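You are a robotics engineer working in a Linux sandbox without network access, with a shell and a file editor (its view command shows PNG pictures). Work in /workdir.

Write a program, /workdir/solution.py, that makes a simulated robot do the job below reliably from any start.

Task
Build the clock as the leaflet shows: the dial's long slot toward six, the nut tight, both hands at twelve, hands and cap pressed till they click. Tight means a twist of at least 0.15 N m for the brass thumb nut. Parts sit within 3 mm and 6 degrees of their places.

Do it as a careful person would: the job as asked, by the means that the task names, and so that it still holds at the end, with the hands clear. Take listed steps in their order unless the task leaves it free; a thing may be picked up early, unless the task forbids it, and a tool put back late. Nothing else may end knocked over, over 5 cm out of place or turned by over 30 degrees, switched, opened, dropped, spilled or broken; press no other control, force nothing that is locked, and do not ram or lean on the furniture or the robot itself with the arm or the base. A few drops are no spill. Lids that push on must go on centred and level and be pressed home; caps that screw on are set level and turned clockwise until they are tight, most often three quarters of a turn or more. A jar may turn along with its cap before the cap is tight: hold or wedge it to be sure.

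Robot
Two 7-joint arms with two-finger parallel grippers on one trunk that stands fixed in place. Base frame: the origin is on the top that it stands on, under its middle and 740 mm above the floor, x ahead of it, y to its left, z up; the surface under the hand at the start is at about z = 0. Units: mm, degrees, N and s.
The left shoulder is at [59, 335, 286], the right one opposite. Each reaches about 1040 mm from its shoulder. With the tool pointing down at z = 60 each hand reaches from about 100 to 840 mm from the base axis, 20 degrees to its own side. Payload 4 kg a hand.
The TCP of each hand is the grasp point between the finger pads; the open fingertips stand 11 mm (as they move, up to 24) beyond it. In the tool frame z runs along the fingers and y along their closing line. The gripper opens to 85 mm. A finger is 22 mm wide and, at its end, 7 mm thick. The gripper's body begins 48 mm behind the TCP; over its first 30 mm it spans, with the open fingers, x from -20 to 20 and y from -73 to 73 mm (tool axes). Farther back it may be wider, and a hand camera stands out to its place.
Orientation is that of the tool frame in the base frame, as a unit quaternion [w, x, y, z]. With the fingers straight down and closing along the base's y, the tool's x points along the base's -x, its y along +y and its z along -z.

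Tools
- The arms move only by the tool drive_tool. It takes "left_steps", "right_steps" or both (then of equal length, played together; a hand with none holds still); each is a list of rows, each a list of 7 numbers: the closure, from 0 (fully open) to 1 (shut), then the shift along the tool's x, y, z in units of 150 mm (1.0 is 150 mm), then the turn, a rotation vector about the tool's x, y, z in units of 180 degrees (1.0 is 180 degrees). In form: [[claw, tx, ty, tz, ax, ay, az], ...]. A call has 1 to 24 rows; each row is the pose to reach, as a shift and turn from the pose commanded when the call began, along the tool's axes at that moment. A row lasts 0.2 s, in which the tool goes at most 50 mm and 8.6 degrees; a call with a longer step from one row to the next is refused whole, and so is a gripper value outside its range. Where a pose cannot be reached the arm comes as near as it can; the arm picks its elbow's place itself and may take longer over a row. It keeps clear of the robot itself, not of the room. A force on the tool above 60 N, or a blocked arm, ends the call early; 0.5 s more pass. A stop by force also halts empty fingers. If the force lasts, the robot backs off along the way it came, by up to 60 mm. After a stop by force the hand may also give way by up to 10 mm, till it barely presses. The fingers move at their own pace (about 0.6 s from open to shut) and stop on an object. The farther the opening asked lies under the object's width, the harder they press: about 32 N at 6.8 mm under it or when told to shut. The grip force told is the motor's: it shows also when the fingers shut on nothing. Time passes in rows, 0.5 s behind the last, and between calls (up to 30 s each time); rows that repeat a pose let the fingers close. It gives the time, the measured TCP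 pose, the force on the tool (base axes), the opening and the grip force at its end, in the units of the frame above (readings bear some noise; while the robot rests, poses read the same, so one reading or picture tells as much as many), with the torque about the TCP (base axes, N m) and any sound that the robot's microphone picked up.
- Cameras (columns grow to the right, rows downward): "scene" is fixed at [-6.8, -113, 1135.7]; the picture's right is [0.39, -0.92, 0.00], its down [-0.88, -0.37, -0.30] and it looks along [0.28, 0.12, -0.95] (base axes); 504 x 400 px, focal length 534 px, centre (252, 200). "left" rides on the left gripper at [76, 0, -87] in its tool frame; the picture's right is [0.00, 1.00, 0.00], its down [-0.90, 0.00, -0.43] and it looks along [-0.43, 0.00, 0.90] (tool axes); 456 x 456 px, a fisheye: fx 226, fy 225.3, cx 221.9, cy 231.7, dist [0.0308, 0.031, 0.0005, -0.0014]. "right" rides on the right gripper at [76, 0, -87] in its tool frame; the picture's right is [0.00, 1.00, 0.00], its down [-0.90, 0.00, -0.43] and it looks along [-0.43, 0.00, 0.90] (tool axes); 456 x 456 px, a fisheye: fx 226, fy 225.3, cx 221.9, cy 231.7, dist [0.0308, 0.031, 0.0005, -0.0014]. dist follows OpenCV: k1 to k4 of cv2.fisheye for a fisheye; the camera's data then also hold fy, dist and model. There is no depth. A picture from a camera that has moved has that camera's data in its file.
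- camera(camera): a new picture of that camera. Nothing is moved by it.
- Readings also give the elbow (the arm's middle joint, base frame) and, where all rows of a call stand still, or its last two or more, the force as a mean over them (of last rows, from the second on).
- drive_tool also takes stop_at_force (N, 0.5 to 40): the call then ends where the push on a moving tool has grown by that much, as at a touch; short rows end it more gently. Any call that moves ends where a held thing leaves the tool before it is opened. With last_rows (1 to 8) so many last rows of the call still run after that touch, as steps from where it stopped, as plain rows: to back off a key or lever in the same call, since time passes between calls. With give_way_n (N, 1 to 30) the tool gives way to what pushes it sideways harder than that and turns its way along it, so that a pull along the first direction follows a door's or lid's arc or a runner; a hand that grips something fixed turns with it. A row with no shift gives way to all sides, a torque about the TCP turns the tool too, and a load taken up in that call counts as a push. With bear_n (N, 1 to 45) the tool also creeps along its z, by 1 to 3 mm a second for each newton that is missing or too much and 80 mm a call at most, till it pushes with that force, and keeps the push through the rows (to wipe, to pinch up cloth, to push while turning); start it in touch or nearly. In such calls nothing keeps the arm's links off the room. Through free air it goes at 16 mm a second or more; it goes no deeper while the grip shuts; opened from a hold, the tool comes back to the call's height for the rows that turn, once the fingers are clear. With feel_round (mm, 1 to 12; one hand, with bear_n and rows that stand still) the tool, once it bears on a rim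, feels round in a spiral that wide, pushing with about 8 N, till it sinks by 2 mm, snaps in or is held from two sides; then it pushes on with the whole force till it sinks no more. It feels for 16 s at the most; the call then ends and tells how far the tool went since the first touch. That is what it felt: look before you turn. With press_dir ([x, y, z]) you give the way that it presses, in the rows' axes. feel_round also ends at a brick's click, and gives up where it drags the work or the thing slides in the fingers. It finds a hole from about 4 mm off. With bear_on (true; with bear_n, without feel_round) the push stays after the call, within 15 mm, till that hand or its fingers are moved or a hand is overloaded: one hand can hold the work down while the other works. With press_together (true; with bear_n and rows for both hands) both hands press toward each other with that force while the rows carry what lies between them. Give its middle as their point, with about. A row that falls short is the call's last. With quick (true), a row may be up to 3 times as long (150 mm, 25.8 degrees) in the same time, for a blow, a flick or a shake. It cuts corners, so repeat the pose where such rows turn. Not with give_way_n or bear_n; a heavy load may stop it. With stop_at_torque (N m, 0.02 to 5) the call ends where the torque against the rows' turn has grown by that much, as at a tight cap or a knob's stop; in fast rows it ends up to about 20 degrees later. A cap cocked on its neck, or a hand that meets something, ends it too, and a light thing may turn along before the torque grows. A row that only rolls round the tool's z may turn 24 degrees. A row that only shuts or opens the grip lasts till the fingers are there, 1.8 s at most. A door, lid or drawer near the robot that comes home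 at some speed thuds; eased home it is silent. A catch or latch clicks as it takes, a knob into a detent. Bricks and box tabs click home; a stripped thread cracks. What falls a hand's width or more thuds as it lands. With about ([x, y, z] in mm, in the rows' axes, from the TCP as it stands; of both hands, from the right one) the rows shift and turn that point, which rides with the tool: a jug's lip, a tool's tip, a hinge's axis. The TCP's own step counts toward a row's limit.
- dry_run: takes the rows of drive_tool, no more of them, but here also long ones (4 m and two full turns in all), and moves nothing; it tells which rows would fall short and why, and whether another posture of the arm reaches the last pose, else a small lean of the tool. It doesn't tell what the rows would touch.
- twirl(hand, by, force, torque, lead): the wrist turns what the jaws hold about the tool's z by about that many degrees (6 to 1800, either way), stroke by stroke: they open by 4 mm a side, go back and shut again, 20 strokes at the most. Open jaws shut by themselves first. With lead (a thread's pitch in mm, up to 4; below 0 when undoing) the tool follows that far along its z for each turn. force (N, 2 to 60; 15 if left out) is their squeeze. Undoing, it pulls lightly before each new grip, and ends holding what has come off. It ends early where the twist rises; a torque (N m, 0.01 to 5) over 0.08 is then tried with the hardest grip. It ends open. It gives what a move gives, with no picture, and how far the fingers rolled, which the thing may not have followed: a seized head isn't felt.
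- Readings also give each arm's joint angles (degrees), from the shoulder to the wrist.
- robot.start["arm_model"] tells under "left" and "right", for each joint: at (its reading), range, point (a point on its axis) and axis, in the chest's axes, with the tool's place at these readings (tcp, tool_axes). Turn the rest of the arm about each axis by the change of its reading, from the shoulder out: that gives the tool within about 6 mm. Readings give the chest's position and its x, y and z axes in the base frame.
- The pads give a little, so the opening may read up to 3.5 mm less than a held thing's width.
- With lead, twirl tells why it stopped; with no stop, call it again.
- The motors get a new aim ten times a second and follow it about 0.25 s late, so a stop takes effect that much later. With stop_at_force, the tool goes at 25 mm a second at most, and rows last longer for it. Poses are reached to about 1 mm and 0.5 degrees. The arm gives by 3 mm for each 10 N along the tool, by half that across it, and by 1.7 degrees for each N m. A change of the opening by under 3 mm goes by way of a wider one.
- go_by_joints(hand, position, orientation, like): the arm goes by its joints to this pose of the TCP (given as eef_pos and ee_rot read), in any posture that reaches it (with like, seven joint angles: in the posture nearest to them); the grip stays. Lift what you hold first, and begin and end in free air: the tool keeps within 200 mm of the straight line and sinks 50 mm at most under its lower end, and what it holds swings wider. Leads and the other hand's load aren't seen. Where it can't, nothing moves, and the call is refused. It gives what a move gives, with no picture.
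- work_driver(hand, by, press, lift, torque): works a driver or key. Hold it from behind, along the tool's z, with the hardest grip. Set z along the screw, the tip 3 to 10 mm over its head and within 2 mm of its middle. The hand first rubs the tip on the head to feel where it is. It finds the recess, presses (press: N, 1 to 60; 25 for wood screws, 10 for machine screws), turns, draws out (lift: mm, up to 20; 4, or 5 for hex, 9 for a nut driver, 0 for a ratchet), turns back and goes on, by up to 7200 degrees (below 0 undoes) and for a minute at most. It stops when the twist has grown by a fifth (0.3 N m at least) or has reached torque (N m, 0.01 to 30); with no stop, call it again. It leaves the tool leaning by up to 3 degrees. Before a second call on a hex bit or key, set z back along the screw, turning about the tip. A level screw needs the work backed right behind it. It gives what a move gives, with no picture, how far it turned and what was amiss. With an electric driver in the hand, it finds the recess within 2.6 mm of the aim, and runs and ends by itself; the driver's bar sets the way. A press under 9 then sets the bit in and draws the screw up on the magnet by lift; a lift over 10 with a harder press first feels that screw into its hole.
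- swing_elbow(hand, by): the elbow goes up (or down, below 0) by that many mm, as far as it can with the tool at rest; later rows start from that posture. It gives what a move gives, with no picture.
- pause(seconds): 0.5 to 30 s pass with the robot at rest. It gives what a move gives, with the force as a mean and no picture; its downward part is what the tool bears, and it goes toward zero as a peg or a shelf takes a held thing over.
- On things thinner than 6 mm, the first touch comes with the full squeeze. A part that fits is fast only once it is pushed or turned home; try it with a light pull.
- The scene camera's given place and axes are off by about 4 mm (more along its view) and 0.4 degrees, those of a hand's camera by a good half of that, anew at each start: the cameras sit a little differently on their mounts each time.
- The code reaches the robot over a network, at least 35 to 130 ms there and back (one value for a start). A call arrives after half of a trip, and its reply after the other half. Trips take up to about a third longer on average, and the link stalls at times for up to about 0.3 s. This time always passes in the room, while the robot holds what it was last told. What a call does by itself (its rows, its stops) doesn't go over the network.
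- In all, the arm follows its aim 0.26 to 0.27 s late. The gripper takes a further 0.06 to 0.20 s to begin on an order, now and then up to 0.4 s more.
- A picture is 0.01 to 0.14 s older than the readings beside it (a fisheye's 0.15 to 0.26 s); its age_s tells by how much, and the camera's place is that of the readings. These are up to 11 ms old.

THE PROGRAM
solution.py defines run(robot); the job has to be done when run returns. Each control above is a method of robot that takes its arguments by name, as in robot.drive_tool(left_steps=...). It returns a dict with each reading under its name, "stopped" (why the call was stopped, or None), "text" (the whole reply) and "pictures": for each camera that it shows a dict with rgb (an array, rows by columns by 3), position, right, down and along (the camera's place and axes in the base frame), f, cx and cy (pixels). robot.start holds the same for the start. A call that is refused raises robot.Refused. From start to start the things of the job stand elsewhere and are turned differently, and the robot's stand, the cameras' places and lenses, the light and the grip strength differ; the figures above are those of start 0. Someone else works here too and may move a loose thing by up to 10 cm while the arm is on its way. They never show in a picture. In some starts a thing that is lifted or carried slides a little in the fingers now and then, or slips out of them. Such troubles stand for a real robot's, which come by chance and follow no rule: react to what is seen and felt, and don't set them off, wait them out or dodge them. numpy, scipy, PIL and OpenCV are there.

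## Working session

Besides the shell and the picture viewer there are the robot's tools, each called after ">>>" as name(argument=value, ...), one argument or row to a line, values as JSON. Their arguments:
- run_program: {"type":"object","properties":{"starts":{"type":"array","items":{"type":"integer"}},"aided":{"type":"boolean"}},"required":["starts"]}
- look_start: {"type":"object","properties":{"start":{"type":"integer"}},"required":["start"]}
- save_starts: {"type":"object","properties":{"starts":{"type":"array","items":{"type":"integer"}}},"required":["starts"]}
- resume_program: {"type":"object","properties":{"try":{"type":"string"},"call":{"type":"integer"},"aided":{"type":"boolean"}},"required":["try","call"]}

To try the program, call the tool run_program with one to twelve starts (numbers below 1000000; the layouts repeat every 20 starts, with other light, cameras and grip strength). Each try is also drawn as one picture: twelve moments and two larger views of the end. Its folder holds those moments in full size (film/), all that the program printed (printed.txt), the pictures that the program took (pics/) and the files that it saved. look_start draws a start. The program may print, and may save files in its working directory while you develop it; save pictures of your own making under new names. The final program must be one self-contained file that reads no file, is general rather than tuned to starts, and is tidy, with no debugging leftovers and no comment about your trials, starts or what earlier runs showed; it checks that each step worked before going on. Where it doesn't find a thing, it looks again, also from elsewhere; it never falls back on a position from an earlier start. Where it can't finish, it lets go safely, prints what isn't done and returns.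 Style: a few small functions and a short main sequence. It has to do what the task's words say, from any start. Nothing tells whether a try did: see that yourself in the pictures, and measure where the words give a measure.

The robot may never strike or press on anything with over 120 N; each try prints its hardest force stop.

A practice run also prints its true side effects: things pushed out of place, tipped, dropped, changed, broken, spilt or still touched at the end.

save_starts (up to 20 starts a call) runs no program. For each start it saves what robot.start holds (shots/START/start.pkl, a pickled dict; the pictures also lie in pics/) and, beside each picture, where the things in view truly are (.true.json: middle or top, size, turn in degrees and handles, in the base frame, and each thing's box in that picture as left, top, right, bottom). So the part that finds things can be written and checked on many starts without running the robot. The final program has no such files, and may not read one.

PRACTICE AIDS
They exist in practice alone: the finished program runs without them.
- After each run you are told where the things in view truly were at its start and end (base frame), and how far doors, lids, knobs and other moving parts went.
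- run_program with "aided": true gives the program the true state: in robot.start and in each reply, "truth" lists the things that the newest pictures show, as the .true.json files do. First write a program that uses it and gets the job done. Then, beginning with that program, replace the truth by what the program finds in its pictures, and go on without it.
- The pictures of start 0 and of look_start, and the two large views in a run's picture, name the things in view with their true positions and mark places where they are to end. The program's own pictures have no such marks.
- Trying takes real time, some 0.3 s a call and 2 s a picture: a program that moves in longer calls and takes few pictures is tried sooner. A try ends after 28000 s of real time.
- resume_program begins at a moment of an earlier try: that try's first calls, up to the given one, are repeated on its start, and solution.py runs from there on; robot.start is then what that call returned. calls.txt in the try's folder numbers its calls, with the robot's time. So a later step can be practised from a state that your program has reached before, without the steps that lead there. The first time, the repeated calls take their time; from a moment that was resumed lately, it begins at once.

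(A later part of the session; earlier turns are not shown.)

```bash
cd /workdir && cat src/a_geo.py src/b_arm.py src/c_plan.py
```

```text
"""Builds the sand dollar clock: dial, nut, twelve beads, hour hand, minute hand, cap.

Lengths are in mm, angles in degrees, forces in N.  A pose is a 4 x 4 matrix in the base frame.
"""
import itertools
from contextlib import contextmanager
from dataclasses import dataclass
from functools import cache, cached_property

import cv2
import numpy as np
from scipy import ndimage
from scipy.sparse.csgraph import dijkstra
from scipy.spatial.transform import Rotation

X, Y, Z = np.eye(3)


class Trouble(Exception):
    """A step did not work."""


# ---------------------------------------------------------------- geometry

def norm(v):
    return np.linalg.norm(v, axis=-1)


def unit(v):
    return v / np.maximum(norm(v), 1e-9)[..., None]


def wrap(angle, period=360):
    return (angle + period / 2) % period - period / 2


def heading(angle):
    """Level unit vectors at these angles from the x axis."""
    a = np.radians(angle)
    return np.stack([np.cos(a), np.sin(a), np.zeros_like(a)], -1)


def bearing(v):
    return np.degrees(np.arctan2(v[..., 1], v[..., 0]))


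def angle_between(a, b):
    return np.degrees(np.arccos(np.clip(np.sum(unit(a) * unit(b), -1), -1, 1)))


def pose(shift=(0, 0, 0), turn=(0, 0, 0)):
    """The pose with this origin and this rotation vector."""
    m = np.eye(4)
    m[:3, :3] = Rotation.from_rotvec(np.array(turn, float), degrees=True).as_matrix()
    m[:3, 3] = shift
    return m


def level(x, y, yaw, z=0.0):
    return pose((x, y, z), yaw * Z)


def levelled(m, z=0.0):
    return level(*m[:2, 3], bearing(m[:3, 0]), z)


def turn_of(m):
    return Rotation.from_matrix(m[..., :3, :3]).as_rotvec(degrees=True)


def inverse(m):
    return np.linalg.inv(m)


def apply(m, points):
    return points @ np.swapaxes(m[..., :3, :3], -1, -2) + (m[..., None, :3, 3] if m.ndim > 2 else m[:3, 3])


def shifted(m, by):
    m = m.copy()
    m[..., :3, 3] += by
    return m


def pointing(yaw, lean=0.0, toward=0.0):
    """A tool that points down, its camera facing along yaw, its wrist leaning toward a bearing."""
    return pose(turn=lean * heading(toward + 90)) @ pose(turn=yaw * Z) @ pose(turn=180 * Y)


def aimed(attitude, target, at=(0, 0, 0)):
    """The tool pose with this attitude that has the target at the point `at` of the tool frame."""
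    m = attitude.copy()
    m[..., :3, 3] = target - attitude[..., :3, :3] @ np.array(at, float)
    return m


def circle(radius, z=0.0, count=24):
    return radius * heading(np.arange(count) * 360 / count) + z * Z


def grid(*axes):
    return np.stack(np.meshgrid(*axes, indexing='ij'), -1).reshape(-1, len(axes)).astype(float)


# ---------------------------------------------------------------- pictures

def colour_gains(picture):
    """Factors that undo a hand camera's colour cast, found from the gripper's dark body in its picture."""
    body = np.mean(picture['rgb'][-66:-16, 130:320], (0, 1))
    return np.array([1.08, 1.02, 0.9]) * body.mean() / body


class View:
    """A hand camera's picture.  `mount` is that camera's correction, shared by all its pictures."""

    def __init__(self, picture, gains, mount, tool, width):
        rgb = np.asarray(picture['rgb'], np.float32)
        unclipped = 1 - (rgb.min(-1, keepdims=True) / 255) ** 8
        self.rgb = np.minimum(rgb * gains ** unclipped, 255).astype(np.float32)
        self.given = pose(picture['position'])
        self.given[:3, :3] = np.array([picture['right'], picture['down'], picture['along']]).T
        self.focal = np.array([picture['f'], picture['fy']])
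        self.centre = np.array([picture['cx'], picture['cy']])
        self.dist = np.array(picture['dist'])
        self.mount, self.tool, self.width = mount, tool, width

    @property
    def frame(self):
        return self.given @ pose(self.mount[:3], self.mount[3:])

    @property
    def origin(self):
        return self.frame[:3, 3]

    def stretch(self, theta):
        return 1 + np.polyval([*self.dist[::-1], 0], theta ** 2)

    def project(self, points):
        frame = self.frame
        v = (points - frame[:3, 3]) @ frame[:3, :3]
        off = np.maximum(norm(v[..., :2]), 1e-9)
        theta = np.arctan2(off, v[..., 2])
        return self.centre + self.focal * v[..., :2] * (theta * self.stretch(theta) / off)[..., None]

    def rays(self, pixels):
        v = (pixels - self.centre) / self.focal
        theta = norm(v)
        for _ in range(10):
            theta = norm(v) / self.stretch(theta)
        return np.concatenate([unit(v) * np.sin(theta)[..., None], np.cos(theta)[..., None]], -1) @ self.frame[:3, :3].T

    def shows(self, pixels):
        """Which of these pixels lie in the picture and are not taken up by the hand itself."""
        column, row = np.moveaxis(np.round(pixels).astype(int), -1, 0)
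        height, width = self.free.shape
        return self.free[np.clip(row, 0, height - 1), np.clip(column, 0, width - 1)] > 0

    @cached_property
    def free(self):
        free = np.zeros(self.rgb.shape[:2], np.uint8)
        cv2.circle(free, tuple(int(c) for c in self.centre), 250, 1, -1)
        free[:3] = free[-3:] = free[:, :3] = free[:, -3:] = 0
        for block in hand_blocks(self.width):
            self.blank(free, apply(self.tool, block))
        return free

    def blank(self, mask, points):
        """Clears the part of a mask that a convex body takes up."""
        cv2.fillConvexPoly(mask, cv2.convexHull(self.project(points).round().astype(np.int32)), 0)

    def hit(self, pixels, z):
        """Where these pixels' rays meet the level plane at height z."""
        rays, origin = self.rays(pixels), self.origin
        return origin + rays * ((z - origin[2]) / np.minimum(rays[..., 2], -1e-3))[..., None]


def sample(image, pixels):
    """The image's values between its pixels."""
    flat = pixels.reshape(-1, 2).astype(np.float32)
    padded = np.resize(flat, (-(-len(flat) // 1024), 1024, 2))
    values = cv2.remap(image.astype(np.float32), padded, None, cv2.INTER_CUBIC, borderMode=cv2.BORDER_REPLICATE)
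    return values.reshape(-1, *image.shape[2:])[:len(flat)].reshape(pixels.shape[:-1] + image.shape[2:])


# ---------------------------------------------------------------- the arms

UPPER_ARM, FOREARM, WRIST_TO_TCP = 420.8, 314.3, 309.5
CAMERA = np.array([76.0, 0.0, -87.0])
SWIVELS = np.arange(-75, 76, 12.5)


def tip_reach(width):
    """How far the fingertips stand beyond the TCP at this opening."""
    return np.sqrt(57.15 ** 2 - (width / 2 - 6) ** 2) - 32.85


def hand_blocks(width):
    """Corners, in the tool frame, of blocks that cover what the hand's camera sees of the hand."""
    tip, gap = tip_reach(width), width / 2
    half = [grid([-12, 12], [gap - 1, gap + 11], [tip + 1, tip - 38]),
            np.vstack([grid([-15, 15], [gap - 1, gap + 23], [tip - 39]), grid([-21, 21], [0, gap + 36], [tip - 85])]),
            grid([-21, 21], [30, 78], [-45, -90]), grid([-21, 40], [0, 50], [-66, -95])]
    return half + [block * [1, -1, 1] for block in half]


def zyz(m):
    """The Euler angles of rotation matrices."""
    return np.degrees(np.stack([np.arctan2(m[..., 1, 2], m[..., 0, 2]), np.arccos(np.clip(m[..., 2, 2], -1, 1)),
                                np.arctan2(m[..., 2, 1], -m[..., 2, 0])], -1))


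class Arm:
    """One arm with its gripper and camera.  `shared` holds the robot's latest reply and all sounds so far."""

    def __init__(self, robot, name, shared):
        self.robot, self.name, self.shared = robot, name, shared
        model = robot.start['arm_model'][name]
        self.side = 1 if name == 'left' else -1
        self.limit = np.array(model['range'])
        self.shoulder = np.array(robot.start['chest position']) + [*model['point'][0][:2], 0]
        self.signs = np.array([-1, 1, 1, 1, 1, 1, 1]) * np.where(np.arange(7) % 2, 1, self.side)
        self.gains, self.mount = colour_gains(robot.start['pictures'][name]), np.zeros(6)
        self.claw = 0.0
        self.aim = self.tool
        self.held = self.other = None

    def read(self, key):
        return np.array(self.shared['reply'][f'{self.name}_{key}'], float)

    @property
    def tool(self):
        m = pose(self.read('eef_pos'))
        m[:3, :3] = Rotation.from_quat(np.roll(self.read('ee_rot'), -1)).as_matrix()
        return m

    @property
    def width(self):
        return float(self.read('gripper_width'))

    @property
    def is_parked(self):
        return self.side * self.tool[1, 3] > 500

    def call(self, control, **arguments):
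        reply = self.shared['reply'] = getattr(self.robot, control)(**arguments)
        self.shared['sounds'] += f" {reply.get('heard') or ''}"
        if reply.get('heard') or reply['stopped']: print('     ~', control, reply.get('heard'), str(reply['stopped'])[:70])  # DEBUG
        return reply

    def postures(self, tools):
        """Joint angles (poses, postures, 7) for tool poses, and each posture's room to its limits and the robot."""
        wrist = (tools[:, :3, 3] - WRIST_TO_TCP * tools[:, :3, 2] - self.shoulder)[:, None]
        span = np.clip(norm(wrist), 150, 734)[..., None]
        along = (UPPER_ARM ** 2 - FOREARM ** 2 + span ** 2) / (2 * span)
        side = unit(np.cross(Z, wrist))
        swing = heading(SWIVELS)
        outward = swing[:, :1] * np.cross(unit(wrist), side) + swing[:, 1:2] * side
        elbow = along * unit(wrist) + np.sqrt(np.maximum(UPPER_ARM ** 2 - along ** 2, 1)) * outward
        upper, fore = unit(elbow), unit(wrist - elbow)
        hinge = unit(np.cross(upper, fore))
        first = zyz(np.stack([np.cross(hinge, upper), hinge, upper], -1))
        last = zyz(np.stack([np.cross(hinge, fore), hinge, fore], -2) @ (tools[:, None, :3, :3] * [-1, -1, 1]))
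        q = np.concatenate([first, angle_between(upper, fore)[..., None], last], -1) * self.signs
        room = np.minimum(q - self.limit[:, 0], self.limit[:, 1] - q)
        room[..., 3] = np.minimum(room[..., 3] * 2, q[..., 3] - 18)
        forearm = self.shoulder + np.linspace(elbow, wrist, 4)
        off_mast = np.hypot(forearm[..., 0] - forearm[..., 0].clip(-120, 0), forearm[..., 1]).min(0)
        off_shoulder = norm((forearm[-1] - self.shoulder * [1, -1, 1])[..., :2])
        return q, np.min([room.min(-1), elbow[..., 2] / 4, (off_mast - 55) / 2, (off_shoulder - 140) / 2], 0)

    def tools_at(self, joints):
        """The tool poses at these joint angles."""
        m = np.tile(pose(self.shoulder), (len(joints), 1, 1))
        for i, length in enumerate([0, UPPER_ARM, 0, FOREARM, 0, WRIST_TO_TCP, 0]):
            turn = np.outer(joints[:, i] * self.signs[i], Y if i % 2 else Z)
            m[:, :3, :3] = m[:, :3, :3] @ Rotation.from_rotvec(turn, degrees=True).as_matrix()
            m[:, :3, 3] += length * m[:, :3, 2]
        return m @ pose(turn=180 * Z)

    def rows(self, goal, pace=40.0, count=1):
        """Rows of drive_tool along the straight line to a pose, at most `pace` long each."""
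        change = inverse(self.aim) @ goal
        shift, turn = change[:3, 3], turn_of(change)
        count = int(np.ceil(max(count, norm(shift) / pace, norm(turn) / 7)))
        return [[self.claw, *(shift * k / count / 150), *(turn * k / count / 180)] for k in range(1, count + 1)]

    def drive(self, rows, **options):
        return drive({self: rows}, **options)

    def line(self, goal, pace=40.0, **options):
        """Moves straight to a pose; tells whether something stopped the hand."""
        return move({self: goal}, pace, **options)

    def miss(self, goal):
        """How far the tool is from a pose; a degree counts as a mm."""
        change = inverse(self.tool) @ goal
        return max(norm(change[:3, 3]), norm(turn_of(change)))

    def open(self, width):
        self.claw = float(np.clip(1 - width / 85, 0, 1))
        self.drive([[self.claw, 0, 0, 0, 0, 0, 0]])

    def roll(self, by, rise=0.0):
        """Turns the tool about its own axis, after drawing it back along that axis."""
        if rise:
            self.line(self.aim @ pose(-rise * Z))
        count = int(abs(by) // 23) + 1
        self.drive([[self.claw, 0, 0, 0, 0, 0, by * k / count / 180] for k in range(1, count + 1)])

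    def look(self):
        picture = self.robot.camera(camera=self.name)['pictures'][self.name]
        return View(picture, self.gains, self.mount, self.tool, self.width)

    def swing(self, goal, joints):
        quaternion = np.roll(Rotation.from_matrix(goal[:3, :3]).as_quat(), 1)
        self.call('go_by_joints', hand=self.name, position=goal[:3, 3].tolist(),
                  orientation=quaternion.tolist(), like=joints.tolist())
        self.aim = goal if self.miss(goal) < 2.5 else self.tool


def drive(rows, **options):
    """Plays rows for one hand or both, and keeps track of the poses that are then commanded."""
    steps = {f'{arm.name}_steps': np.array(rows[arm], float).tolist() for arm in rows}
    reply = next(iter(rows)).call('drive_tool', **steps, **options)
    for arm in rows:
        path = np.vstack([np.zeros(6), np.array(rows[arm])[:, 1:]]) * np.repeat([150, 180], 3)
        if reply['stopped']:
            path = ndimage.zoom(path, (20, 1), order=1)
            change = inverse(arm.aim) @ arm.tool
            path = path[:norm(path - [*change[:3, 3], *turn_of(change)]).argmin() + 1]
        arm.aim = arm.aim @ pose(path[-1, :3], path[-1, 3:])
        astray = arm.miss(arm.aim) > 4 + norm(arm.read('contact_force')) / 2
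        if astray or 'now the measured one' in str(reply['stopped']) or 'bear_n' in options:
            arm.aim = arm.tool
    return reply


def move(goals, pace=40.0, **options):
    """Moves hands straight to their poses, in step; tells whether something stopped them."""
    for _ in range(4):
        count = max(len(arm.rows(goals[arm], pace)) for arm in goals)
        stopped = drive({arm: arm.rows(goals[arm], pace, count)[:24] for arm in goals}, **options)['stopped']
        only_parted = 'left the tool' in str(stopped) and not any(arm.held for arm in goals)
        if (stopped or count <= 24) and not only_parted:
            break
    return bool(stopped)


# ---------------------------------------------------------------- keeping clear

def solid(centre, top, half=(0, 0), radius=0.0, yaw=0.0, bottom=-1000.0):
    """An upright prism: a rectangle with these half sizes, grown by a radius."""
    return [centre[0], centre[1], half[0], half[1], radius, yaw, bottom, top]


MAST = [solid((0, 0), 90, radius=49), solid((-20, 0), 112, (90, 22), 6, bottom=84), solid((-60, 0), 700, (60, 0), 28)]
ROBOT_SOLIDS = MAST + [body for y in (330, -330) for body in (
    solid((60, y), 150, radius=48), solid((30, y), 105, (17, 30)), solid((60, y), 340, radius=62, bottom=140))]


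def distance_to(solids, points):
    """Each point's distance to the nearest solid; below zero inside."""
    nearest = np.full(points.shape[:-1], np.inf)
    for x, y, half_x, half_y, radius, yaw, bottom, top in solids:
        c, s, _ = heading(yaw)
        dx, dy = points[..., 0] - x, points[..., 1] - y
        u, v = np.abs(c * dx + s * dy) - half_x, np.abs(c * dy - s * dx) - half_y
        aside = np.hypot(np.maximum(u, 0), np.maximum(v, 0)) + np.minimum(np.maximum(u, v), 0) - radius
        above = np.maximum(points[..., 2] - top, bottom - points[..., 2])
        outside = np.hypot(np.maximum(aside, 0), np.maximum(above, 0))
        nearest = np.minimum(nearest, outside + np.minimum(np.maximum(aside, above), 0))
    return nearest


def hand_spheres(width):
    """Spheres (x, y, z, radius) in the tool frame that outline fingers, linkage, camera and wrist."""
    tip, gap = tip_reach(width), width / 2
    half = np.vstack([grid([-11, 0, 11], [gap, gap + 7], [tip], [0]),
                      grid([-10, 10], [gap + 1, gap + 7], [tip - 11, tip - 24], [1.5]),
                      grid([-7, 7], [gap + 8], [tip - 43], [10]),
                      grid([-7, 7], [gap + 20], [tip - 60], [13]),
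                      grid([0], [44 + gap / 4], [-58, -80], [22]),
                      grid([62], [28], [-160], [28])])
    return np.vstack([half, half * [1, -1, 1, 1], grid([0], [0], [-90, -130, -180, -240, -310], [48]),
                      [[*CAMERA, 14], [84, 0, -103, 26], [50, 0, -120, 25]]])


def hand_solids(arm):
    """Solids that cover a hand where it is now."""
    spheres = hand_spheres(arm.width)
    return [solid(at, at[2] + radius, radius=radius, bottom=at[2] - radius)
            for at, radius in zip(apply(arm.tool, spheres[:, :3]), spheres[:, 3]) if radius > 9]


def clearance(tools, width, solids, floor=25.0):
    """How far the hand stays from the solids that rise over a floor; below zero where it meets that floor."""
    spheres = hand_spheres(width).astype(np.float32)
    centres = apply(tools.astype(np.float32), spheres[:, :3])
    room = (distance_to([s for s in solids if s[-1] > floor + 0.5], centres) - spheres[:, 3]).min(-1)
    return np.where((centres[..., 2] - spheres[:, 3]).min(-1) > floor + 0.3, room, -1)


def crowding(tools, width, solids, floor):
    """The cost of the lack of room about these poses."""
    room = clearance(tools, width, solids, floor)
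    return np.where(room > 0.3, np.maximum(10 - room, 0) / 2, np.inf)


def lean_of(tools):
    return angle_between(tools[..., :3, 2], -Z)


def posture_costs(arm, routes, travel=1 / 40):
    """Joint angles at the start of each route (a few poses linked by straight lines) and their cost."""
    count, length = routes.shape[:2]
    joints, room = arm.postures(routes.reshape(-1, 4, 4))
    joints, room = joints.reshape(count, length, -1, 7), room.reshape(count, length, -1).min(1)
    jump = np.abs(joints - joints[:, :1]).max((1, 3))
    cost = (np.maximum(28 - room, 0) / 5 + np.abs(SWIVELS) / 40 + np.maximum(jump - 30, 0) / 15
            + np.maximum(15 - np.abs(joints[..., 5]).min(1), 0) / 5
            + np.abs(joints[:, 0] - arm.read('joint angles')).max(-1) * travel)
    return joints[:, 0], np.where((room > 7) & (jump < 90), cost, np.inf)


def from_above(tools, height=45):
    """Routes that come straight down to these poses."""
    return np.stack([shifted(tools, height * Z), tools], -3)


def effort(arm, routes):
    return posture_costs(arm, routes.reshape(-1, *routes.shape[-3:]), 0)[1].min(1).reshape(routes.shape[:-3])


LOOSE_THINGS = solid((0, 0), 32, radius=2000)
CHANCE = np.random.default_rng(0)


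def keeps_clear(arm, way, ends, solids, margin=25):
    """Whether a way keeps this far off the solids; near the two ends it may come as close as they do."""
    things = [body for body in solids if body not in ROBOT_SOLIDS] + [LOOSE_THINGS]
    for bodies, gap in ((ROBOT_SOLIDS, margin / 5), (things, margin)):
        room = clearance(np.concatenate([ends, way]), arm.width, bodies, -100)
        away = norm((way - ends[:, None])[..., :3, 3])
        wanted = room[:2, None] * np.where(room[:2, None] < 0, np.clip(2 - away / 60, 0, 2), 1) + away / 8
        if np.any(room[2:] < np.minimum(wanted.min(0) - 3, gap)):
            return False
    return True


def stations(arm, ends, angles):
    """The two ends of a way and poses at which it might turn, with the joint angles at each."""
    shares = np.r_[0, 0, 1, 1, CHANCE.uniform(-0.3, 1.3, 90).clip(0, 1)][:, None]
    blend = angles[0] + shares * (angles[1] - angles[0])
    poses = arm.tools_at(blend)
    poses[:4] = shifted(ends[[0, 0, 1, 1]], np.outer([50, 130, 50, 130], Z))
    poses[4:, :3, 3] = ends[0, :3, 3] + shares[4:] * (ends[1] - ends[0])[:3, 3] + CHANCE.normal(0, 80, (90, 3))
    poses[4:, 0, 3] = np.minimum(poses[4:, 0, 3], 380)
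    poses[4::2, 0, 3] = CHANCE.uniform(180, 380, 45)
    poses[4:, 2, 3] = CHANCE.uniform(110, 260, 90)
    options, room = arm.postures(poses)
    nearest = range(len(poses)), (np.abs(options - blend[:, None]).sum(-1) + 500 * (room < 3)).argmin(1)
    usable = room[nearest] > 3
    return np.concatenate([ends, poses[usable]]), np.concatenate([angles, options[nearest][usable]])


def find_way(arm, ends, angles, solids, margin):
    """The stations of a short way by the joints that keeps clear, neither straying nor sagging; None if there is none."""
    poses, angles = stations(arm, ends, angles)
    shares = np.linspace(0, 1, 21)[:, None]

    @cache
    def is_free(a):
        return keeps_clear(arm, poses[a:a + 1], ends, solids, margin)

    @cache
    def is_open(a, b):
        way = arm.tools_at(angles[a] + shares * (angles[b] - angles[a]))
        way = shifted(way, (1 - shares) * (poses[a] - way[0])[:3, 3] + shares * (poses[b] - way[-1])[:3, 3])
        points = way[:, :3, 3]
        return (norm(points - points[0] - shares * (points[-1] - points[0])).max() < 150
                and points[[0, -1], 2].min() - points[:, 2].min() < 25 and keeps_clear(arm, way, ends, solids, margin))

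    lengths = norm(angles[:, None] - angles) + 40
    for _ in range(600):
        following, path = dijkstra(lengths, indices=1, return_predecessors=True)[1], [0]
        while path[-1] not in (1, -9999):
            path.append(following[path[-1]])
        if path[-1] != 1:
            break
        closed = next(((k, slice(None)) for k in path[1:-1] if not is_free(k)), None)
        closed = closed or next((leg for leg in itertools.pairwise(path) if not is_open(*leg)), None)
        if closed is None:
            return [(poses[k], angles[k]) for k in path[1:]]
        lengths[closed] = lengths[closed[::-1]] = 0
    return None


def swing_to(arm, goal, joints, solids):
    """Takes the hand to a pose, straight or by a way that is clear; tells whether it got there."""
    ends, now = np.array([arm.tool, goal]), arm.read('joint angles')
    solids = solids + hand_solids(arm.other) * (not arm.other.is_parked)
    change = inverse(arm.tool) @ goal
    straight = np.array([arm.tool @ pose(change[:3, 3] * t, turn_of(change) * t) for t in np.linspace(0, 1, 25)])
    if np.abs(joints - now).max() < 35 and keeps_clear(arm, straight, ends, solids):
        arm.line(goal)
    else:
        ways = (find_way(arm, ends, np.array([now, joints]), solids, margin) for margin in (25, 10))
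        way = next(filter(None, ways), [])
        if not way or len(way) > 3: print("   legs", len(way) or None, arm.name, ends[:, :3, 3].round().tolist(), now.round().tolist(), joints.round().tolist(), arm.width)  # DEBUG
        try:
            for station in way:
                arm.swing(*station)
        except arm.robot.Refused as why:
            print("REFUSED", arm.name, why, arm.read('joint angles').round(), station[1].round(), station[0][:3, 3])  # DEBUG
            arm.line(shifted(arm.aim, np.clip(220 - arm.aim[2, 3], 0, 40) * Z), stop_at_force=6)
            return False
    return arm.miss(goal) < 5


def go(arm, routes, costs, solids):
    """Takes the hand to the start of the cheapest route that it can follow; returns that route's index."""
    routes = np.array(routes)
    routes = routes[:, None] if routes.ndim == 3 else routes
    costs = np.array(np.broadcast_to(costs, len(routes)), float)
    for _ in range(8):
        usable = np.flatnonzero(np.isfinite(costs))
        if not len(usable):
            break
        joints, total = posture_costs(arm, routes[usable])
        total += costs[usable, None]
        i, j = np.unravel_index(total.argmin(), total.shape)
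        if not np.isfinite(total[i, j]):
            break
        chosen = usable[i]
        if swing_to(arm, routes[chosen, 0], joints[i, j], solids):
            return chosen
        costs += 8 * np.exp(-norm(turn_of(inverse(routes[chosen, 0]) @ routes[:, 0])) / 40)
    raise Trouble(f'the {arm.name} hand cannot get there')


LEANS = [(0, 0)] + list(itertools.product((12, 24, 36, 48), range(0, 360, 30)))
ATTITUDES = np.array([pointing(yaw, *lean) for yaw in range(0, 360, 20) for lean in LEANS])


CLOSE = grid([60, 15], [-65, 65], [60, 100])


def look_at(arm, target, solids, places=CLOSE, others=(), across=None):
    """A picture with the target at one of these places of the tool frame.

    It is taken from another side than the `others`, and square to the axis `across`.
    """
    tools = np.concatenate([aimed(ATTITUDES, target, at) for at in places])
    sights = apply(tools, CAMERA[None])[:, 0] - target
    costs = lean_of(tools) / 5 + norm(sights) / 15
    if across is not None:
        costs += np.abs(angle_between(sights, across) - 90)
    for view in others:
        costs += np.maximum(50 - angle_between(sights, view.origin - target), 0) / 3
    go(arm, tools, np.where(clearance(tools, arm.width, solids) > 10, costs, np.inf), solids)
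    return arm.look()


def park(arm, solids):
    """Takes a hand out of the other one's way."""
    spot = np.array([300, 600 * arm.side, 270])
    if norm(arm.tool[:3, 3] - spot) > 40:
        tools = aimed(ATTITUDES, spot)
        go(arm, tools, lean_of(tools) / 3, solids)


def look_around(arm, target, solids):
    """Six pictures from above a point, between which the wrist turns through nearly a full circle."""
    tools = aimed(ATTITUDES, target, (0, 0, 125))
    go(arm, tools, np.where(clearance(tools, arm.width, solids) > 12, lean_of(tools) / 3, np.inf), solids)
    views = []
    way = 1 if arm.read('joint angles')[6] < 0 else -1
    for k, joint in enumerate(way * np.linspace(-150, 150, 6)):
        arm.roll((joint - arm.read('joint angles')[6]) * arm.side, -30 * (k == 3))
        views.append(arm.look())
    return views
```

```bash
cd /workdir && cat src/g_bench.py src/i_steps.py
```

```text
# ---------------------------------------------------------------- what lies where

BOARD_TOP, DIMPLE_FLOOR, STAND_TOP, SHAFT_TOP = 12.0, 9.0, 36.0, 66.5
LOOKING_WIDTH = 30
MOUNT_PLAY = (3, 3, 3, 0.25, 0.25, 0.1)
KINDS = (NUT, ORANGE, BLUE_BEAD, GREEN, HOUR, MINUTE, CAP)


@dataclass(eq=False)
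class Sighting:
    """A patch in a part's colour and size, and how many pictures show it there."""
    kind: Kind
    point: np.ndarray
    views: list
    count: int = 1

    @property
    def body(self):
        top = self.kind.height + BOARD_TOP * (self.kind not in NUMERALS)
        return solid(self.point, top + 1, radius=self.kind.radius + 3)

    @cached_property
    def likeness(self):
        showing = [view for view in self.views if view.shows(view.project(self.point))]
        nearest = sorted(showing, key=lambda view: norm(view.origin - self.point))[:2]
        return match(self.kind, nearest, self.point, upright_attitudes(self.kind)[::2], 14)[1].max()


def patches(view, kinds):
    """The kind and the middle, as if it lay on the table, of each patch that may be a part."""
    reach = 1.35 * view.origin[2]
    points, rgb, shown = plan_view(view, view.origin * [1, 1, 0] + 10 * Z, reach, 1.2)
    shown &= norm((points - view.origin)[..., :2]) < reach
    for kind in kinds:
        mask = cv2.morphologyEx((kind.coloured(rgb) & shown).astype(np.uint8), cv2.MORPH_CLOSE, np.ones((3, 3)))
        for contour in cv2.findContours(mask, cv2.RETR_LIST, cv2.CHAIN_APPROX_NONE)[0]:
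            middle, sides, _ = cv2.minAreaRect(points[contour[:, 0, 1], contour[:, 0, 0], :2].astype(np.float32))
            length = kind.points[:, 0].max() + kind.radius
            if 0.55 * length < max(sides) < length + 1.5 * kind.height + 8 and 0.7 < min(sides) / kind.radius < 3.6:
                yield kind, np.array([*middle, 10])


class Bench:
    """The two arms, what they have seen, and how far the clock is built."""

    def __init__(self, robot):
        self.shared = {'reply': robot.start, 'sounds': ''}
        self.arms = left, right = [Arm(robot, name, self.shared) for name in ('left', 'right')]
        left.other, right.other = right, left
        self.back = self.dial = self.stand = None
        self.dial_is_on = False
        self.nut_axis = Z
        self.filled, self.mounted = [], []
        self.overviews, self.sightings = [], []
        self.setbacks = 0

    @property
    def clicked(self):
        """Whether a part has snapped home since the sounds were cleared, and has not come off again."""
        return self.shared['sounds'].rfind('snap') > self.shared['sounds'].rfind('pop')

    def whim(self, count=None):
        """Chance costs that grow with the setbacks in this step, so that it is tried in another way."""
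        return self.setbacks * CHANCE.random(count)

    def back_outline(self, view, at):
        return back_outline(view, at, self.filled)

    def on_back(self, point):
        return np.inf if self.back is None else norm(point[:2] - self.back[:2, 3])

    def floor(self, point):
        """The height of the clock at this place; 0 beside it."""
        if self.dial_is_on and self.on_back(point) < DIAL_RADIUS:
            return DIAL_TOP
        return BACK_TOP if self.on_back(point) < BACK_RADIUS else 0.0

    def solids(self, target=None):
        """What a hand has to keep clear of, but for the part at `target`."""
        solids = list(ROBOT_SOLIDS)
        if self.back is not None:
            centre = self.back[:3, 3]
            solids += [solid(centre, BACK_TOP, radius=BACK_RADIUS + 2),
                       solid(centre, DIAL_TOP, radius=DIAL_RADIUS + 1 if self.dial_is_on else 24)]
            solids += [solid(apply(self.back, SOCKETS[hour]), 36, radius=11) for hour in self.filled]
            if target is None or self.on_back(target) > 5:
                solids += [solid(centre, SHAFT_TOP + 8, radius=9), solid(centre, 48, radius=13)]
                if HOUR in self.mounted:
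                    solids.append(solid(apply(self.back, 36 * X), 60, (36, 0), 6, bearing(self.back[:3, 0])))
        if self.stand is not None:
            solids += [solid(self.stand, STAND_TOP, radius=32), solid(self.stand, STAND_TOP + 8, radius=7)]
            if not self.dial_is_on and target is None:
                solids.append(solid(self.dial[:3, 3], apply(self.dial, DISC)[:, 2].max() + 4, radius=DIAL_RADIUS + 2))
            far = max(self.stand[0] + 100, 0 if target is None else target[0] + (11 if self.setbacks % 2 else 24))
            solids += [solid((far + step + 500, 0), top, (500, 2000)) for step, top in ((0, 75), (55, 150), (100, 330))]
        return solids + [s.body for s in self.sightings if s.count > 1 and not s.kind.has_blade
                         and (target is None or norm(s.point[:2] - target[:2]) > 16)]

    def is_built_in(self, point):
        """Whether a patch here belongs to the clock itself."""
        x, y, _ = apply(inverse(self.back), point)
        on_shaft = np.hypot(x, y) < 30 or (HOUR in self.mounted and -20 < x < 85 and abs(y) < 25)
        return (on_shaft or np.hypot(x - BACK_RADIUS - 12, y) < 16
                or any(np.hypot(*(SOCKETS[hour, :2] - (x, y))) < 14 for hour in self.filled))

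    def notice(self, views, centre=np.zeros(3), radius=2000):
        """Renews the sightings about a point from new pictures."""
        def covered(point):
            return norm(point[:2] - centre[:2]) < radius and any(view.shows(view.project(point)) for view in views)

        fresh = []
        for view in views:
            for kind, point in patches(view, [kind for kind in KINDS if kind not in self.mounted]):
                raised = (view.hit(view.project(point), z + 6) for z in (DIAL_TOP, BACK_TOP))
                point = next((p for p in raised if self.floor(p) + 7 > p[2]), point)
                if not covered(point) or self.is_built_in(point) or distance_to(ROBOT_SOLIDS, point[None])[0] < -8:
                    continue
                same = next((s for s in fresh if s.kind is kind and norm(s.point - point) < 16), None)
                if same is None:
                    fresh.append(Sighting(kind, point, views))
                else:
                    same.count += 1
                    same.point += (point - same.point) / same.count
        self.sightings = [s for s in self.sightings if not covered(s.point)] + fresh

    def expect(self, kind, point):
        """Notes a part that has just been put here."""
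        self.sightings.append(Sighting(kind, np.append(point[:2], self.floor(point) + 8), [], 2))
        self.sightings[-1].likeness = 1

    def forget(self, point, radius=20):
        self.sightings = [s for s in self.sightings if norm(s.point[:2] - point[:2]) > radius]

    def take(self, arm):
        """Makes room for this arm."""
        park(arm.other, self.solids())
        return arm


def boards(views, centre, half, step):
    """Solids for the cells about a point in which most pictures show wood."""
    votes = 0
    for view in views:
        points, rgb, shown = plan_view(view, centre * [1, 1, 0] + BOARD_TOP * Z, half, step)
        votes = votes + shown * np.where((warmth(rgb) > 0.08) & ~is_red(rgb), 2, -3)
    return [solid(point, BOARD_TOP, (step / 2, step / 2)) for point in points[votes > 0]]


def survey(bench):
    """Pictures of the whole table, from somewhat other places each time."""
    bench.overviews = []
    for arm, places in zip(bench.arms, ([(170, 470), (380, 330), (130, 130), (380, 30)],
                                        [(130, -560), (350, -570), (380, -300), (170, -150)])):
        bench.take(arm).open(LOOKING_WIDTH)
        for place in places + CHANCE.uniform(-30, 30, (4, 2)):
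            bench.overviews.append(look_at(arm, np.append(place, 0), bench.solids(), [(50, 0, 220)]))


def two_looks(bench, arm, point, farther=0, others=(), across=None):
    """Two close pictures of a point, from different sides."""
    views = list(others)
    for _ in range(2):
        views.append(look_at(arm, point, bench.solids(), CLOSE + farther * Z, views, across))
    return views[-2:]


def nearest_arm(bench, point):
    """The arm that looks at a point with the least ado."""
    return min(bench.arms, key=lambda arm: abs(norm(point - arm.shoulder) - 520) + 200 * (arm.side * point[1] < -150)
               + 100 * arm.is_parked)


def clock_arm(bench):
    """The arm that works best over the shaft."""
    tools = from_above(aimed(SPINS @ pointing(0), bench.back[:3, 3] + 60 * Z))
    return min(bench.arms, key=lambda arm: np.median(effort(arm, tools)) + arm.is_parked)


def find_back(bench, arm):
    """Finds the back anew, with its twelve, when it is no longer where it was."""
    for _ in range(5):
        target = bench.back[:3, 3] + CHANCE.uniform(-40, 40, 3) * [1, 1, 0]
        view = look_at(arm, target, bench.solids(), [(*CHANCE.uniform((40, -40), (80, 40)), 200)])
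        rough = sight_back([view], bench.filled)
        if rough is not None:
            bench.back, lead = turned_to_twelve([view], rough)
            if lead > 0.15:
                return
    raise Trouble('the back is not to be seen')


def see_back(bench, views):
    """Corrects the back's pose from close pictures; tells whether it is about where it was."""
    at, share = fit_pose(views, bench.back_outline, bench.back, FLAT, reaches=(6, 4, 2, 1.5))
    print('   back', at[:2, 3], bearing(at[:3, 0]).round(1), round(share, 2))  # DEBUG
    if share > 0.47:
        bench.back = at
    return share > 0.47


def find_dial(bench):
    """Notes roughly where the pictures of the whole table show the dial."""
    dial = spot_dial(bench.overviews, np.array([300, -250, 0]), 480, 4)
    if dial is None:
        raise Trouble('the dial is not to be seen')
    bench.dial = dial


def get_bearings(bench):
    """Finds the back and the dial, corrects both cameras on the back, and notes where the small parts lie."""
    survey(bench)
    bench.back = sight_back(bench.overviews, bench.filled)
    if bench.back is None:
        raise Trouble('the back is not to be seen')
    find_dial(bench)
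    bench.stand = bench.dial[:3, 3]
    for arm in bench.arms[::-1]:
        if not any(calibrate(bench, arm) for _ in range(3)):
            raise Trouble('the back is not seen well')
    bench.notice(bench.overviews)


def calibrate(bench, arm):
    """Corrects a camera's mount from pictures of the back; tells whether that worked."""
    views = look_around(bench.take(arm), bench.back[:3, 3] + BACK_TOP * Z, bench.solids())
    rough = sight_back(views[-2:], bench.filled)
    if rough is not None:
        arm.mount[:] = 0
        at, share = fit_pose(views, bench.back_outline, rough, FLAT + MOUNT_PLAY, reaches=(8, 6, 4, 2, 1.5))
        bench.back, lead = turned_to_twelve(views, at)
        print('   cal', arm.name, arm.mount.round(2).tolist(), bench.back[:2, 3], bearing(bench.back[:3, 0]).round(1), round(share, 2), round(lead, 2))  # DEBUG
        if share > 0.72 and lead > 0.1:
            return True
        arm.mount[:] = 0
    find_back(bench, arm)
    return False


# ---------------------------------------------------------------- the dial

CRADLE_WIDTH, STEEP, THREAD_TOP = 66, 25, 47.0
HOLDS = ((0, -0.8), (0, 2), (0, 6), (0, 12), (15, 7), (18, 13), (22, 7), (22, 12), (30, 9), (37, 9))


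def cradle(at, side, lean, depth, gap=0.0):
    """The pose of an open hand that takes the dial's rim from one side, its fingertips this deep under the foot.

    Leaning fingers reach under the dial and bear it on their edges; upright ones just pinch it.
    """
    chord, way = at[:3, :3] @ heading(side + 90), 1 if lean else -1
    attitude = turned([bearing(chord) - 90], [0], [90 - angle_between(chord, Z)])[0] @ pointing(90 - 90 * way, lean)
    touch = apply(at, heading(side) * np.sqrt(DIAL_RADIUS ** 2 - CRADLE_WIDTH ** 2 / 4))
    return aimed(attitude, touch + gap * unit(np.cross(chord, Z)), (11 * way, 0, tip_reach(CRADLE_WIDTH) - depth))


@dataclass
class Cradle:
    """Both hands about the dial: each one's side, lean and depth, and how far they stand off its rim."""
    hands: dict
    gap: float = 0.0

    def poses(self, at, more=0.0):
        return {arm: cradle(at, *hold, self.gap + more) for arm, hold in self.hands.items()}

    @property
    def is_loose(self):
        """Whether the fingers lean so far that the dial just rests on them; a squeeze would make it ride up."""
        return any(lean > STEEP for _, lean, _ in self.hands.values())

    @property
    def squeeze(self):
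        left, right = self.hands
        return (left.read('contact_force') - right.read('contact_force')) @ unit(left.tool[:3, 3] - right.tool[:3, 3])

    @property
    def hang(self):
        """How far the fingers reach under the dial."""
        tips = hand_spheres(CRADLE_WIDTH)[:, :3]
        return -min(apply(tool, tips)[:, 2].min() for tool in self.poses(np.eye(4)).values())


def cradle_route(bench, start, turn, hold):
    """The poses through which a hand goes with the dial: from above its place, and down to the back."""
    end = level(*bench.back[:2, 3], turn)
    return [cradle(shifted(start, 60 * Z), *hold, 25)] + [cradle(at, *hold) for at in
                                                          (start, shifted(end, 90 * Z), shifted(end, 40 * Z))]


def roomy_holds(bench, start, sides, solids):
    """The holds (side, lean, depth) for which there is room beside the dial, and their costs."""
    holds = np.array([(side, *hold) for side in sides for hold in HOLDS])
    tools = np.array([[cradle(start, *hold, gap) for gap in (0, 7)] for hold in holds])
    costs = np.where(holds[:, 1], holds[:, 1] / 5, 11) - holds[:, 2] + crowding(tools, CRADLE_WIDTH, solids, 0).max(1)
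    return holds[np.isfinite(costs)], (costs + 2 * bench.whim(len(costs)))[np.isfinite(costs)]


def choose_cradle(bench, start, wanted, solids):
    """The best way to hold the dial, and by how much to turn it on the way; None where there is no room."""
    holds, costs = zip(*(roomy_holds(bench, start, first + np.arange(0, 205, 5), solids) for first in (0, 180)))
    left, right = holds[0][:, None], holds[1][None]
    skew, alike = np.abs(left[..., 0] + 180 - right[..., 0]), (left[..., 1] > STEEP) == (right[..., 1] > STEEP)
    pairs = np.where((skew <= 20) & alike, skew / 3 + np.abs(left[..., 0] - 105) / 15, np.inf)
    best, found = np.inf, (None, 0)
    for turn in (np.clip(wanted, -30, 30), 0, -20, 20, -40, 40, -60, 60, -80, 80)[:10 * np.isfinite(pairs).any()]:
        left, right = (cost + effort(arm, np.array([cradle_route(bench, start, turn, hold) for hold in options]))
                       for arm, options, cost in zip(bench.arms, holds, costs))
        totals = left[:, None] + right + pairs + abs(turn) / 8 + 3 * (turn != wanted)
        if totals.min() < best:
            picks = zip(bench.arms, holds, np.unravel_index(totals.argmin(), totals.shape))
            best, found = totals.min(), (Cradle({arm: options[i] for arm, options, i in picks}), turn)
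    return found


def see_dial(bench, arm, near):
    """The pose of the dial that lies about here, or None; and the two pictures taken of it."""
    views = two_looks(bench, arm, near, 45)
    return measure_dial(views, near), views


def is_on_shaft(bench, dial):
    return dial is not None and norm(dial[:3, 3] - bench.back[:3, 3] - HUB_TOP * Z) < 4


def resting_pose(dial):
    """The dial's pose without its turn about its axis, and with its lowest point on what that is near to."""
    at = pose(dial[:3, 3], unit(np.cross(Z, dial[:3, 2])) * tilt_of(dial))
    floors = np.array([0, BOARD_TOP, BACK_TOP, STAND_TOP]) - apply(at, DISC)[:, 2].min()
    return shifted(at, min(floors, key=abs) * Z * (np.abs(floors).min() < 2.3))


def shove_dial(bench, start, solids):
    """Pushes a fallen dial by its rim, off what it leans on and toward the open table before the back."""
    holds, costs = roomy_holds(bench, start, np.arange(0, 360, 10), solids)
    steps = -55 * heading(holds[:, 0])
    way = unit(bench.back[:3, 3] * [0, 1, 0] + (280, -220, 0) - start[:3, 3]) + 4 * start[:3, 2]
    tools = np.array([cradle(start, *hold, 7) for hold in holds]).reshape(-1, 4, 4)
    routes = np.stack([shifted(tools, 60 * Z), tools, shifted(tools, steps / 2), shifted(tools, steps)], 1)
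    costs += crowding(routes[:, 2:], CRADLE_WIDTH, solids, 0).clip(max=15).sum(1) - steps @ way / 2
    arm = bench.take(min(bench.arms, key=lambda arm: (costs + effort(arm, routes)).min()))
    arm.open(CRADLE_WIDTH)
    route = routes[go(arm, routes, costs, bench.solids())]
    arm.line(route[1], 3, stop_at_force=4)
    arm.line(route[3], 3, stop_at_force=8)
    print('   shove', arm.name, (route[3] - route[1])[:3, 3], (arm.tool - route[3])[:3, 3], arm.read('contact_force'))  # DEBUG
    arm.line(shifted(arm.aim, (route[1] - route[3])[:3, 3] / 8), 3)


def close_cradle(bench, hands, start, turn):
    """Brings both hands down beside the dial and together till they bear on its rim."""
    for arm in bench.arms[::-1]:
        arm.open(CRADLE_WIDTH)
        go(arm, [cradle_route(bench, start, turn, hands.hands[arm])], 0, bench.solids())
    move(hands.poses(shifted(start, 25 * Z), 8), 15, stop_at_force=6)
    move(hands.poses(start, 8), 2, stop_at_force=4)
    if any(arm.miss(goal) > 3 for arm, goal in hands.poses(start, 8).items()):
        raise Trouble('the fingers met something beside the dial')
    for hands.gap in np.arange(1.5, -8, -0.7):
        move(hands.poses(start), 4)
        print('   closing', round(hands.gap, 1), round(hands.squeeze, 1), *[a.read('contact_force') for a in hands.hands])  # DEBUG
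        if hands.squeeze > 11 or (hands.is_loose and hands.gap < -2.5):
            return
    move(hands.poses(start, 22), 1)
    raise Trouble('the dial is not between the hands')


def carry_dial(hands, start, end):
    """Takes the cradle slowly to another pose, in short stages after each of which its squeeze is corrected."""
    change = inverse(start) @ end
    shift, turn = change[:3, 3], turn_of(change)
    for share in np.linspace(0, 1, 2 + int(max(norm(turn) / 6, norm(shift) / 60)))[1:]:
        move(hands.poses(start @ pose(shift * share, turn * share)), 4)
        print('   squeeze', round(hands.squeeze, 1))  # DEBUG
        if hands.is_loose:
            continue
        if hands.squeeze < 3:
            raise Trouble('the dial slipped from the hands')
        hands.gap += np.clip((hands.squeeze - 12) / 8, -0.5, 0.5)


def line_up_dial(bench, hands, at, grip):
    """Holds the dial over the shaft and measures both; returns the cradle's pose that centres it."""
    for _ in range(4):
        above = level(*bench.back[:2, 3], bearing(at[:3, 0]), SHAFT_TOP + 10)
        carry_dial(hands, at, shifted(above, 10 * Z))
        carry_dial(hands, above, above)
        views = [arm.look() for arm in bench.arms]
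        held, _ = fit_pose(views, dial_outline, above @ grip, (5, 5, 1, 1, 1, 5), reaches=(6, 4, 2, 1.5))
        print('   held dial', held[:3, 3] - above[:3, 3], turn_of(held), round(_, 2))  # DEBUG
        for view in views:
            view.blank(view.free, apply(held, DISC * 1.02))
        if see_back(bench, views):
            error = wrap(bearing(bench.back[:3, 0]) - bearing(held[:3, 0]))
            centre = bench.back[:3, 3] + above[:3, 3] - held[:3, 3]
            return level(*centre[:2], bearing(above[:3, 0]) + error * (abs(error) < 8))
        at = shifted(above, 50 * Z)
        carry_dial(hands, above, at)
        found = sight_back([arm.look() for arm in bench.arms], [])
        if found is not None:
            bench.back = found @ level(0, 0, 30 * np.round(bearing((inverse(found) @ bench.back)[:3, 0]) / 30))
    raise Trouble('the back is not to be seen under the dial')


def fit_dial(bench):
    """Lifts the dial from its stand with both hands and lets it down over the shaft."""
    if bench.setbacks:
        find_dial(bench)
    dial, views = see_dial(bench, bench.take(nearest_arm(bench, bench.dial[:3, 3])), bench.dial[:3, 3])
    if dial is None:
        raise Trouble('the dial is not where it was')
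    bench.dial, bench.dial_is_on = dial, is_on_shaft(bench, dial)
    if bench.dial_is_on:
        return
    start = resting_pose(dial)
    bench.notice(views, start[:3, 3], 160)
    solids = bench.solids(start[:3, 3]) + boards(views, start[:3, 3], 112, 8)
    hands, turn = choose_cradle(bench, start, wrap(bearing(bench.back[:3, 0]) - bearing(dial[:3, 0])), solids)
    if hands is None:
        shove_dial(bench, start, solids)
        raise Trouble('the hands had no room beside the dial')
    print('   cradle', list(hands.hands.values()), turn)  # DEBUG
    close_cradle(bench, hands, start, turn)
    way = [start, shifted(start, 45 * Z), level(*start[:2, 3], 0, 90), level(*bench.back[:2, 3], turn, 90)]
    for here, there in itertools.pairwise(way):
        carry_dial(hands, here, there)
    seat = line_up_dial(bench, hands, way[-1], aimed(inverse(start) @ dial, np.zeros(3)))
    move(hands.poses(shifted(seat, (SHAFT_TOP + 4) * Z)), 4)
    offset = lower(hands.poses(shifted(seat, (THREAD_TOP - 3) * Z)), 1.2 * AROUND, 4, 1)
    if offset is not None:
        seat = shifted(seat, offset + max(HUB_TOP, BACK_TOP + hands.hang + 1) * Z)
        move(hands.poses(seat), 1, stop_at_force=4)
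    seat = bench.arms[0].aim @ inverse(hands.poses(np.eye(4))[bench.arms[0]])
    move(hands.poses(seat, 2.5), 1)
    open_both(bench)
    move(hands.poses(shifted(seat, 3 * Z), 12), 3)
    move(hands.poses(shifted(seat, 80 * Z), 35), 20)
    arm = bench.take(clock_arm(bench))
    find_back(bench, arm)
    dial_error(bench, arm)
    bench.dial_is_on = True


def open_both(bench):
    for arm in bench.arms:
        arm.claw = 0.0
    drive({arm: [[0] * 7] for arm in bench.arms})


def dial_error(bench, arm):
    """By how much the dial on the shaft has to turn to have its long slot toward six."""
    dial, views = see_dial(bench, arm, bench.back[:3, 3] + HUB_TOP * Z)
    if not see_back(bench, views):
        find_back(bench, arm)
        dial, views = see_dial(bench, arm, bench.back[:3, 3] + HUB_TOP * Z)
        see_back(bench, views)
    if not is_on_shaft(bench, dial):
        raise Trouble('the dial is not on the shaft')
    return wrap(bearing(bench.back[:3, 0]) - bearing(dial[:3, 0]))


def spin_dial(bench, arm, by):
    """Turns the dial on the shaft with two fingertips."""
    arm.open(CRADLE_WIDTH)
    face = bench.back[:3, 3] + DIAL_TOP * Z
    tools = aimed(SPINS @ pointing(0), face, (0, 0, tip_reach(CRADLE_WIDTH)))
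    routes = np.stack([shifted(tools, 40 * Z), tools @ pose(turn=-by / 2 * Z), tools @ pose(turn=-by * Z)], 1)
    tool = tools[go(arm, routes, 0, bench.solids())]
    arm.line(shifted(tool, 4 * Z), 10, stop_at_force=5)
    arm.line(shifted(tool, -4 * Z), 0.5, stop_at_force=3)
    arm.line(shifted(arm.aim, -1.7 * Z))
    print('   spin', round(by, 1), arm.tool[2, 3] - tool[2, 3], arm.read('contact_force'))  # DEBUG
    arm.line(arm.aim @ pose(turn=-by * Z))
    print('   spun', arm.read('contact_force'), arm.read('ft_torque'))  # DEBUG
    arm.line(shifted(arm.aim, 40 * Z), 10)


def set_dial(bench):
    """Turns the dial till its long slot points to six."""
    arm = bench.take(clock_arm(bench))
    for _ in range(8):
        error = dial_error(bench, arm)
        if abs(error) < 2:
            return
        spin_dial(bench, arm, np.clip(error + np.sign(error), -80, 80))
    raise Trouble('the dial does not turn to its place')
```

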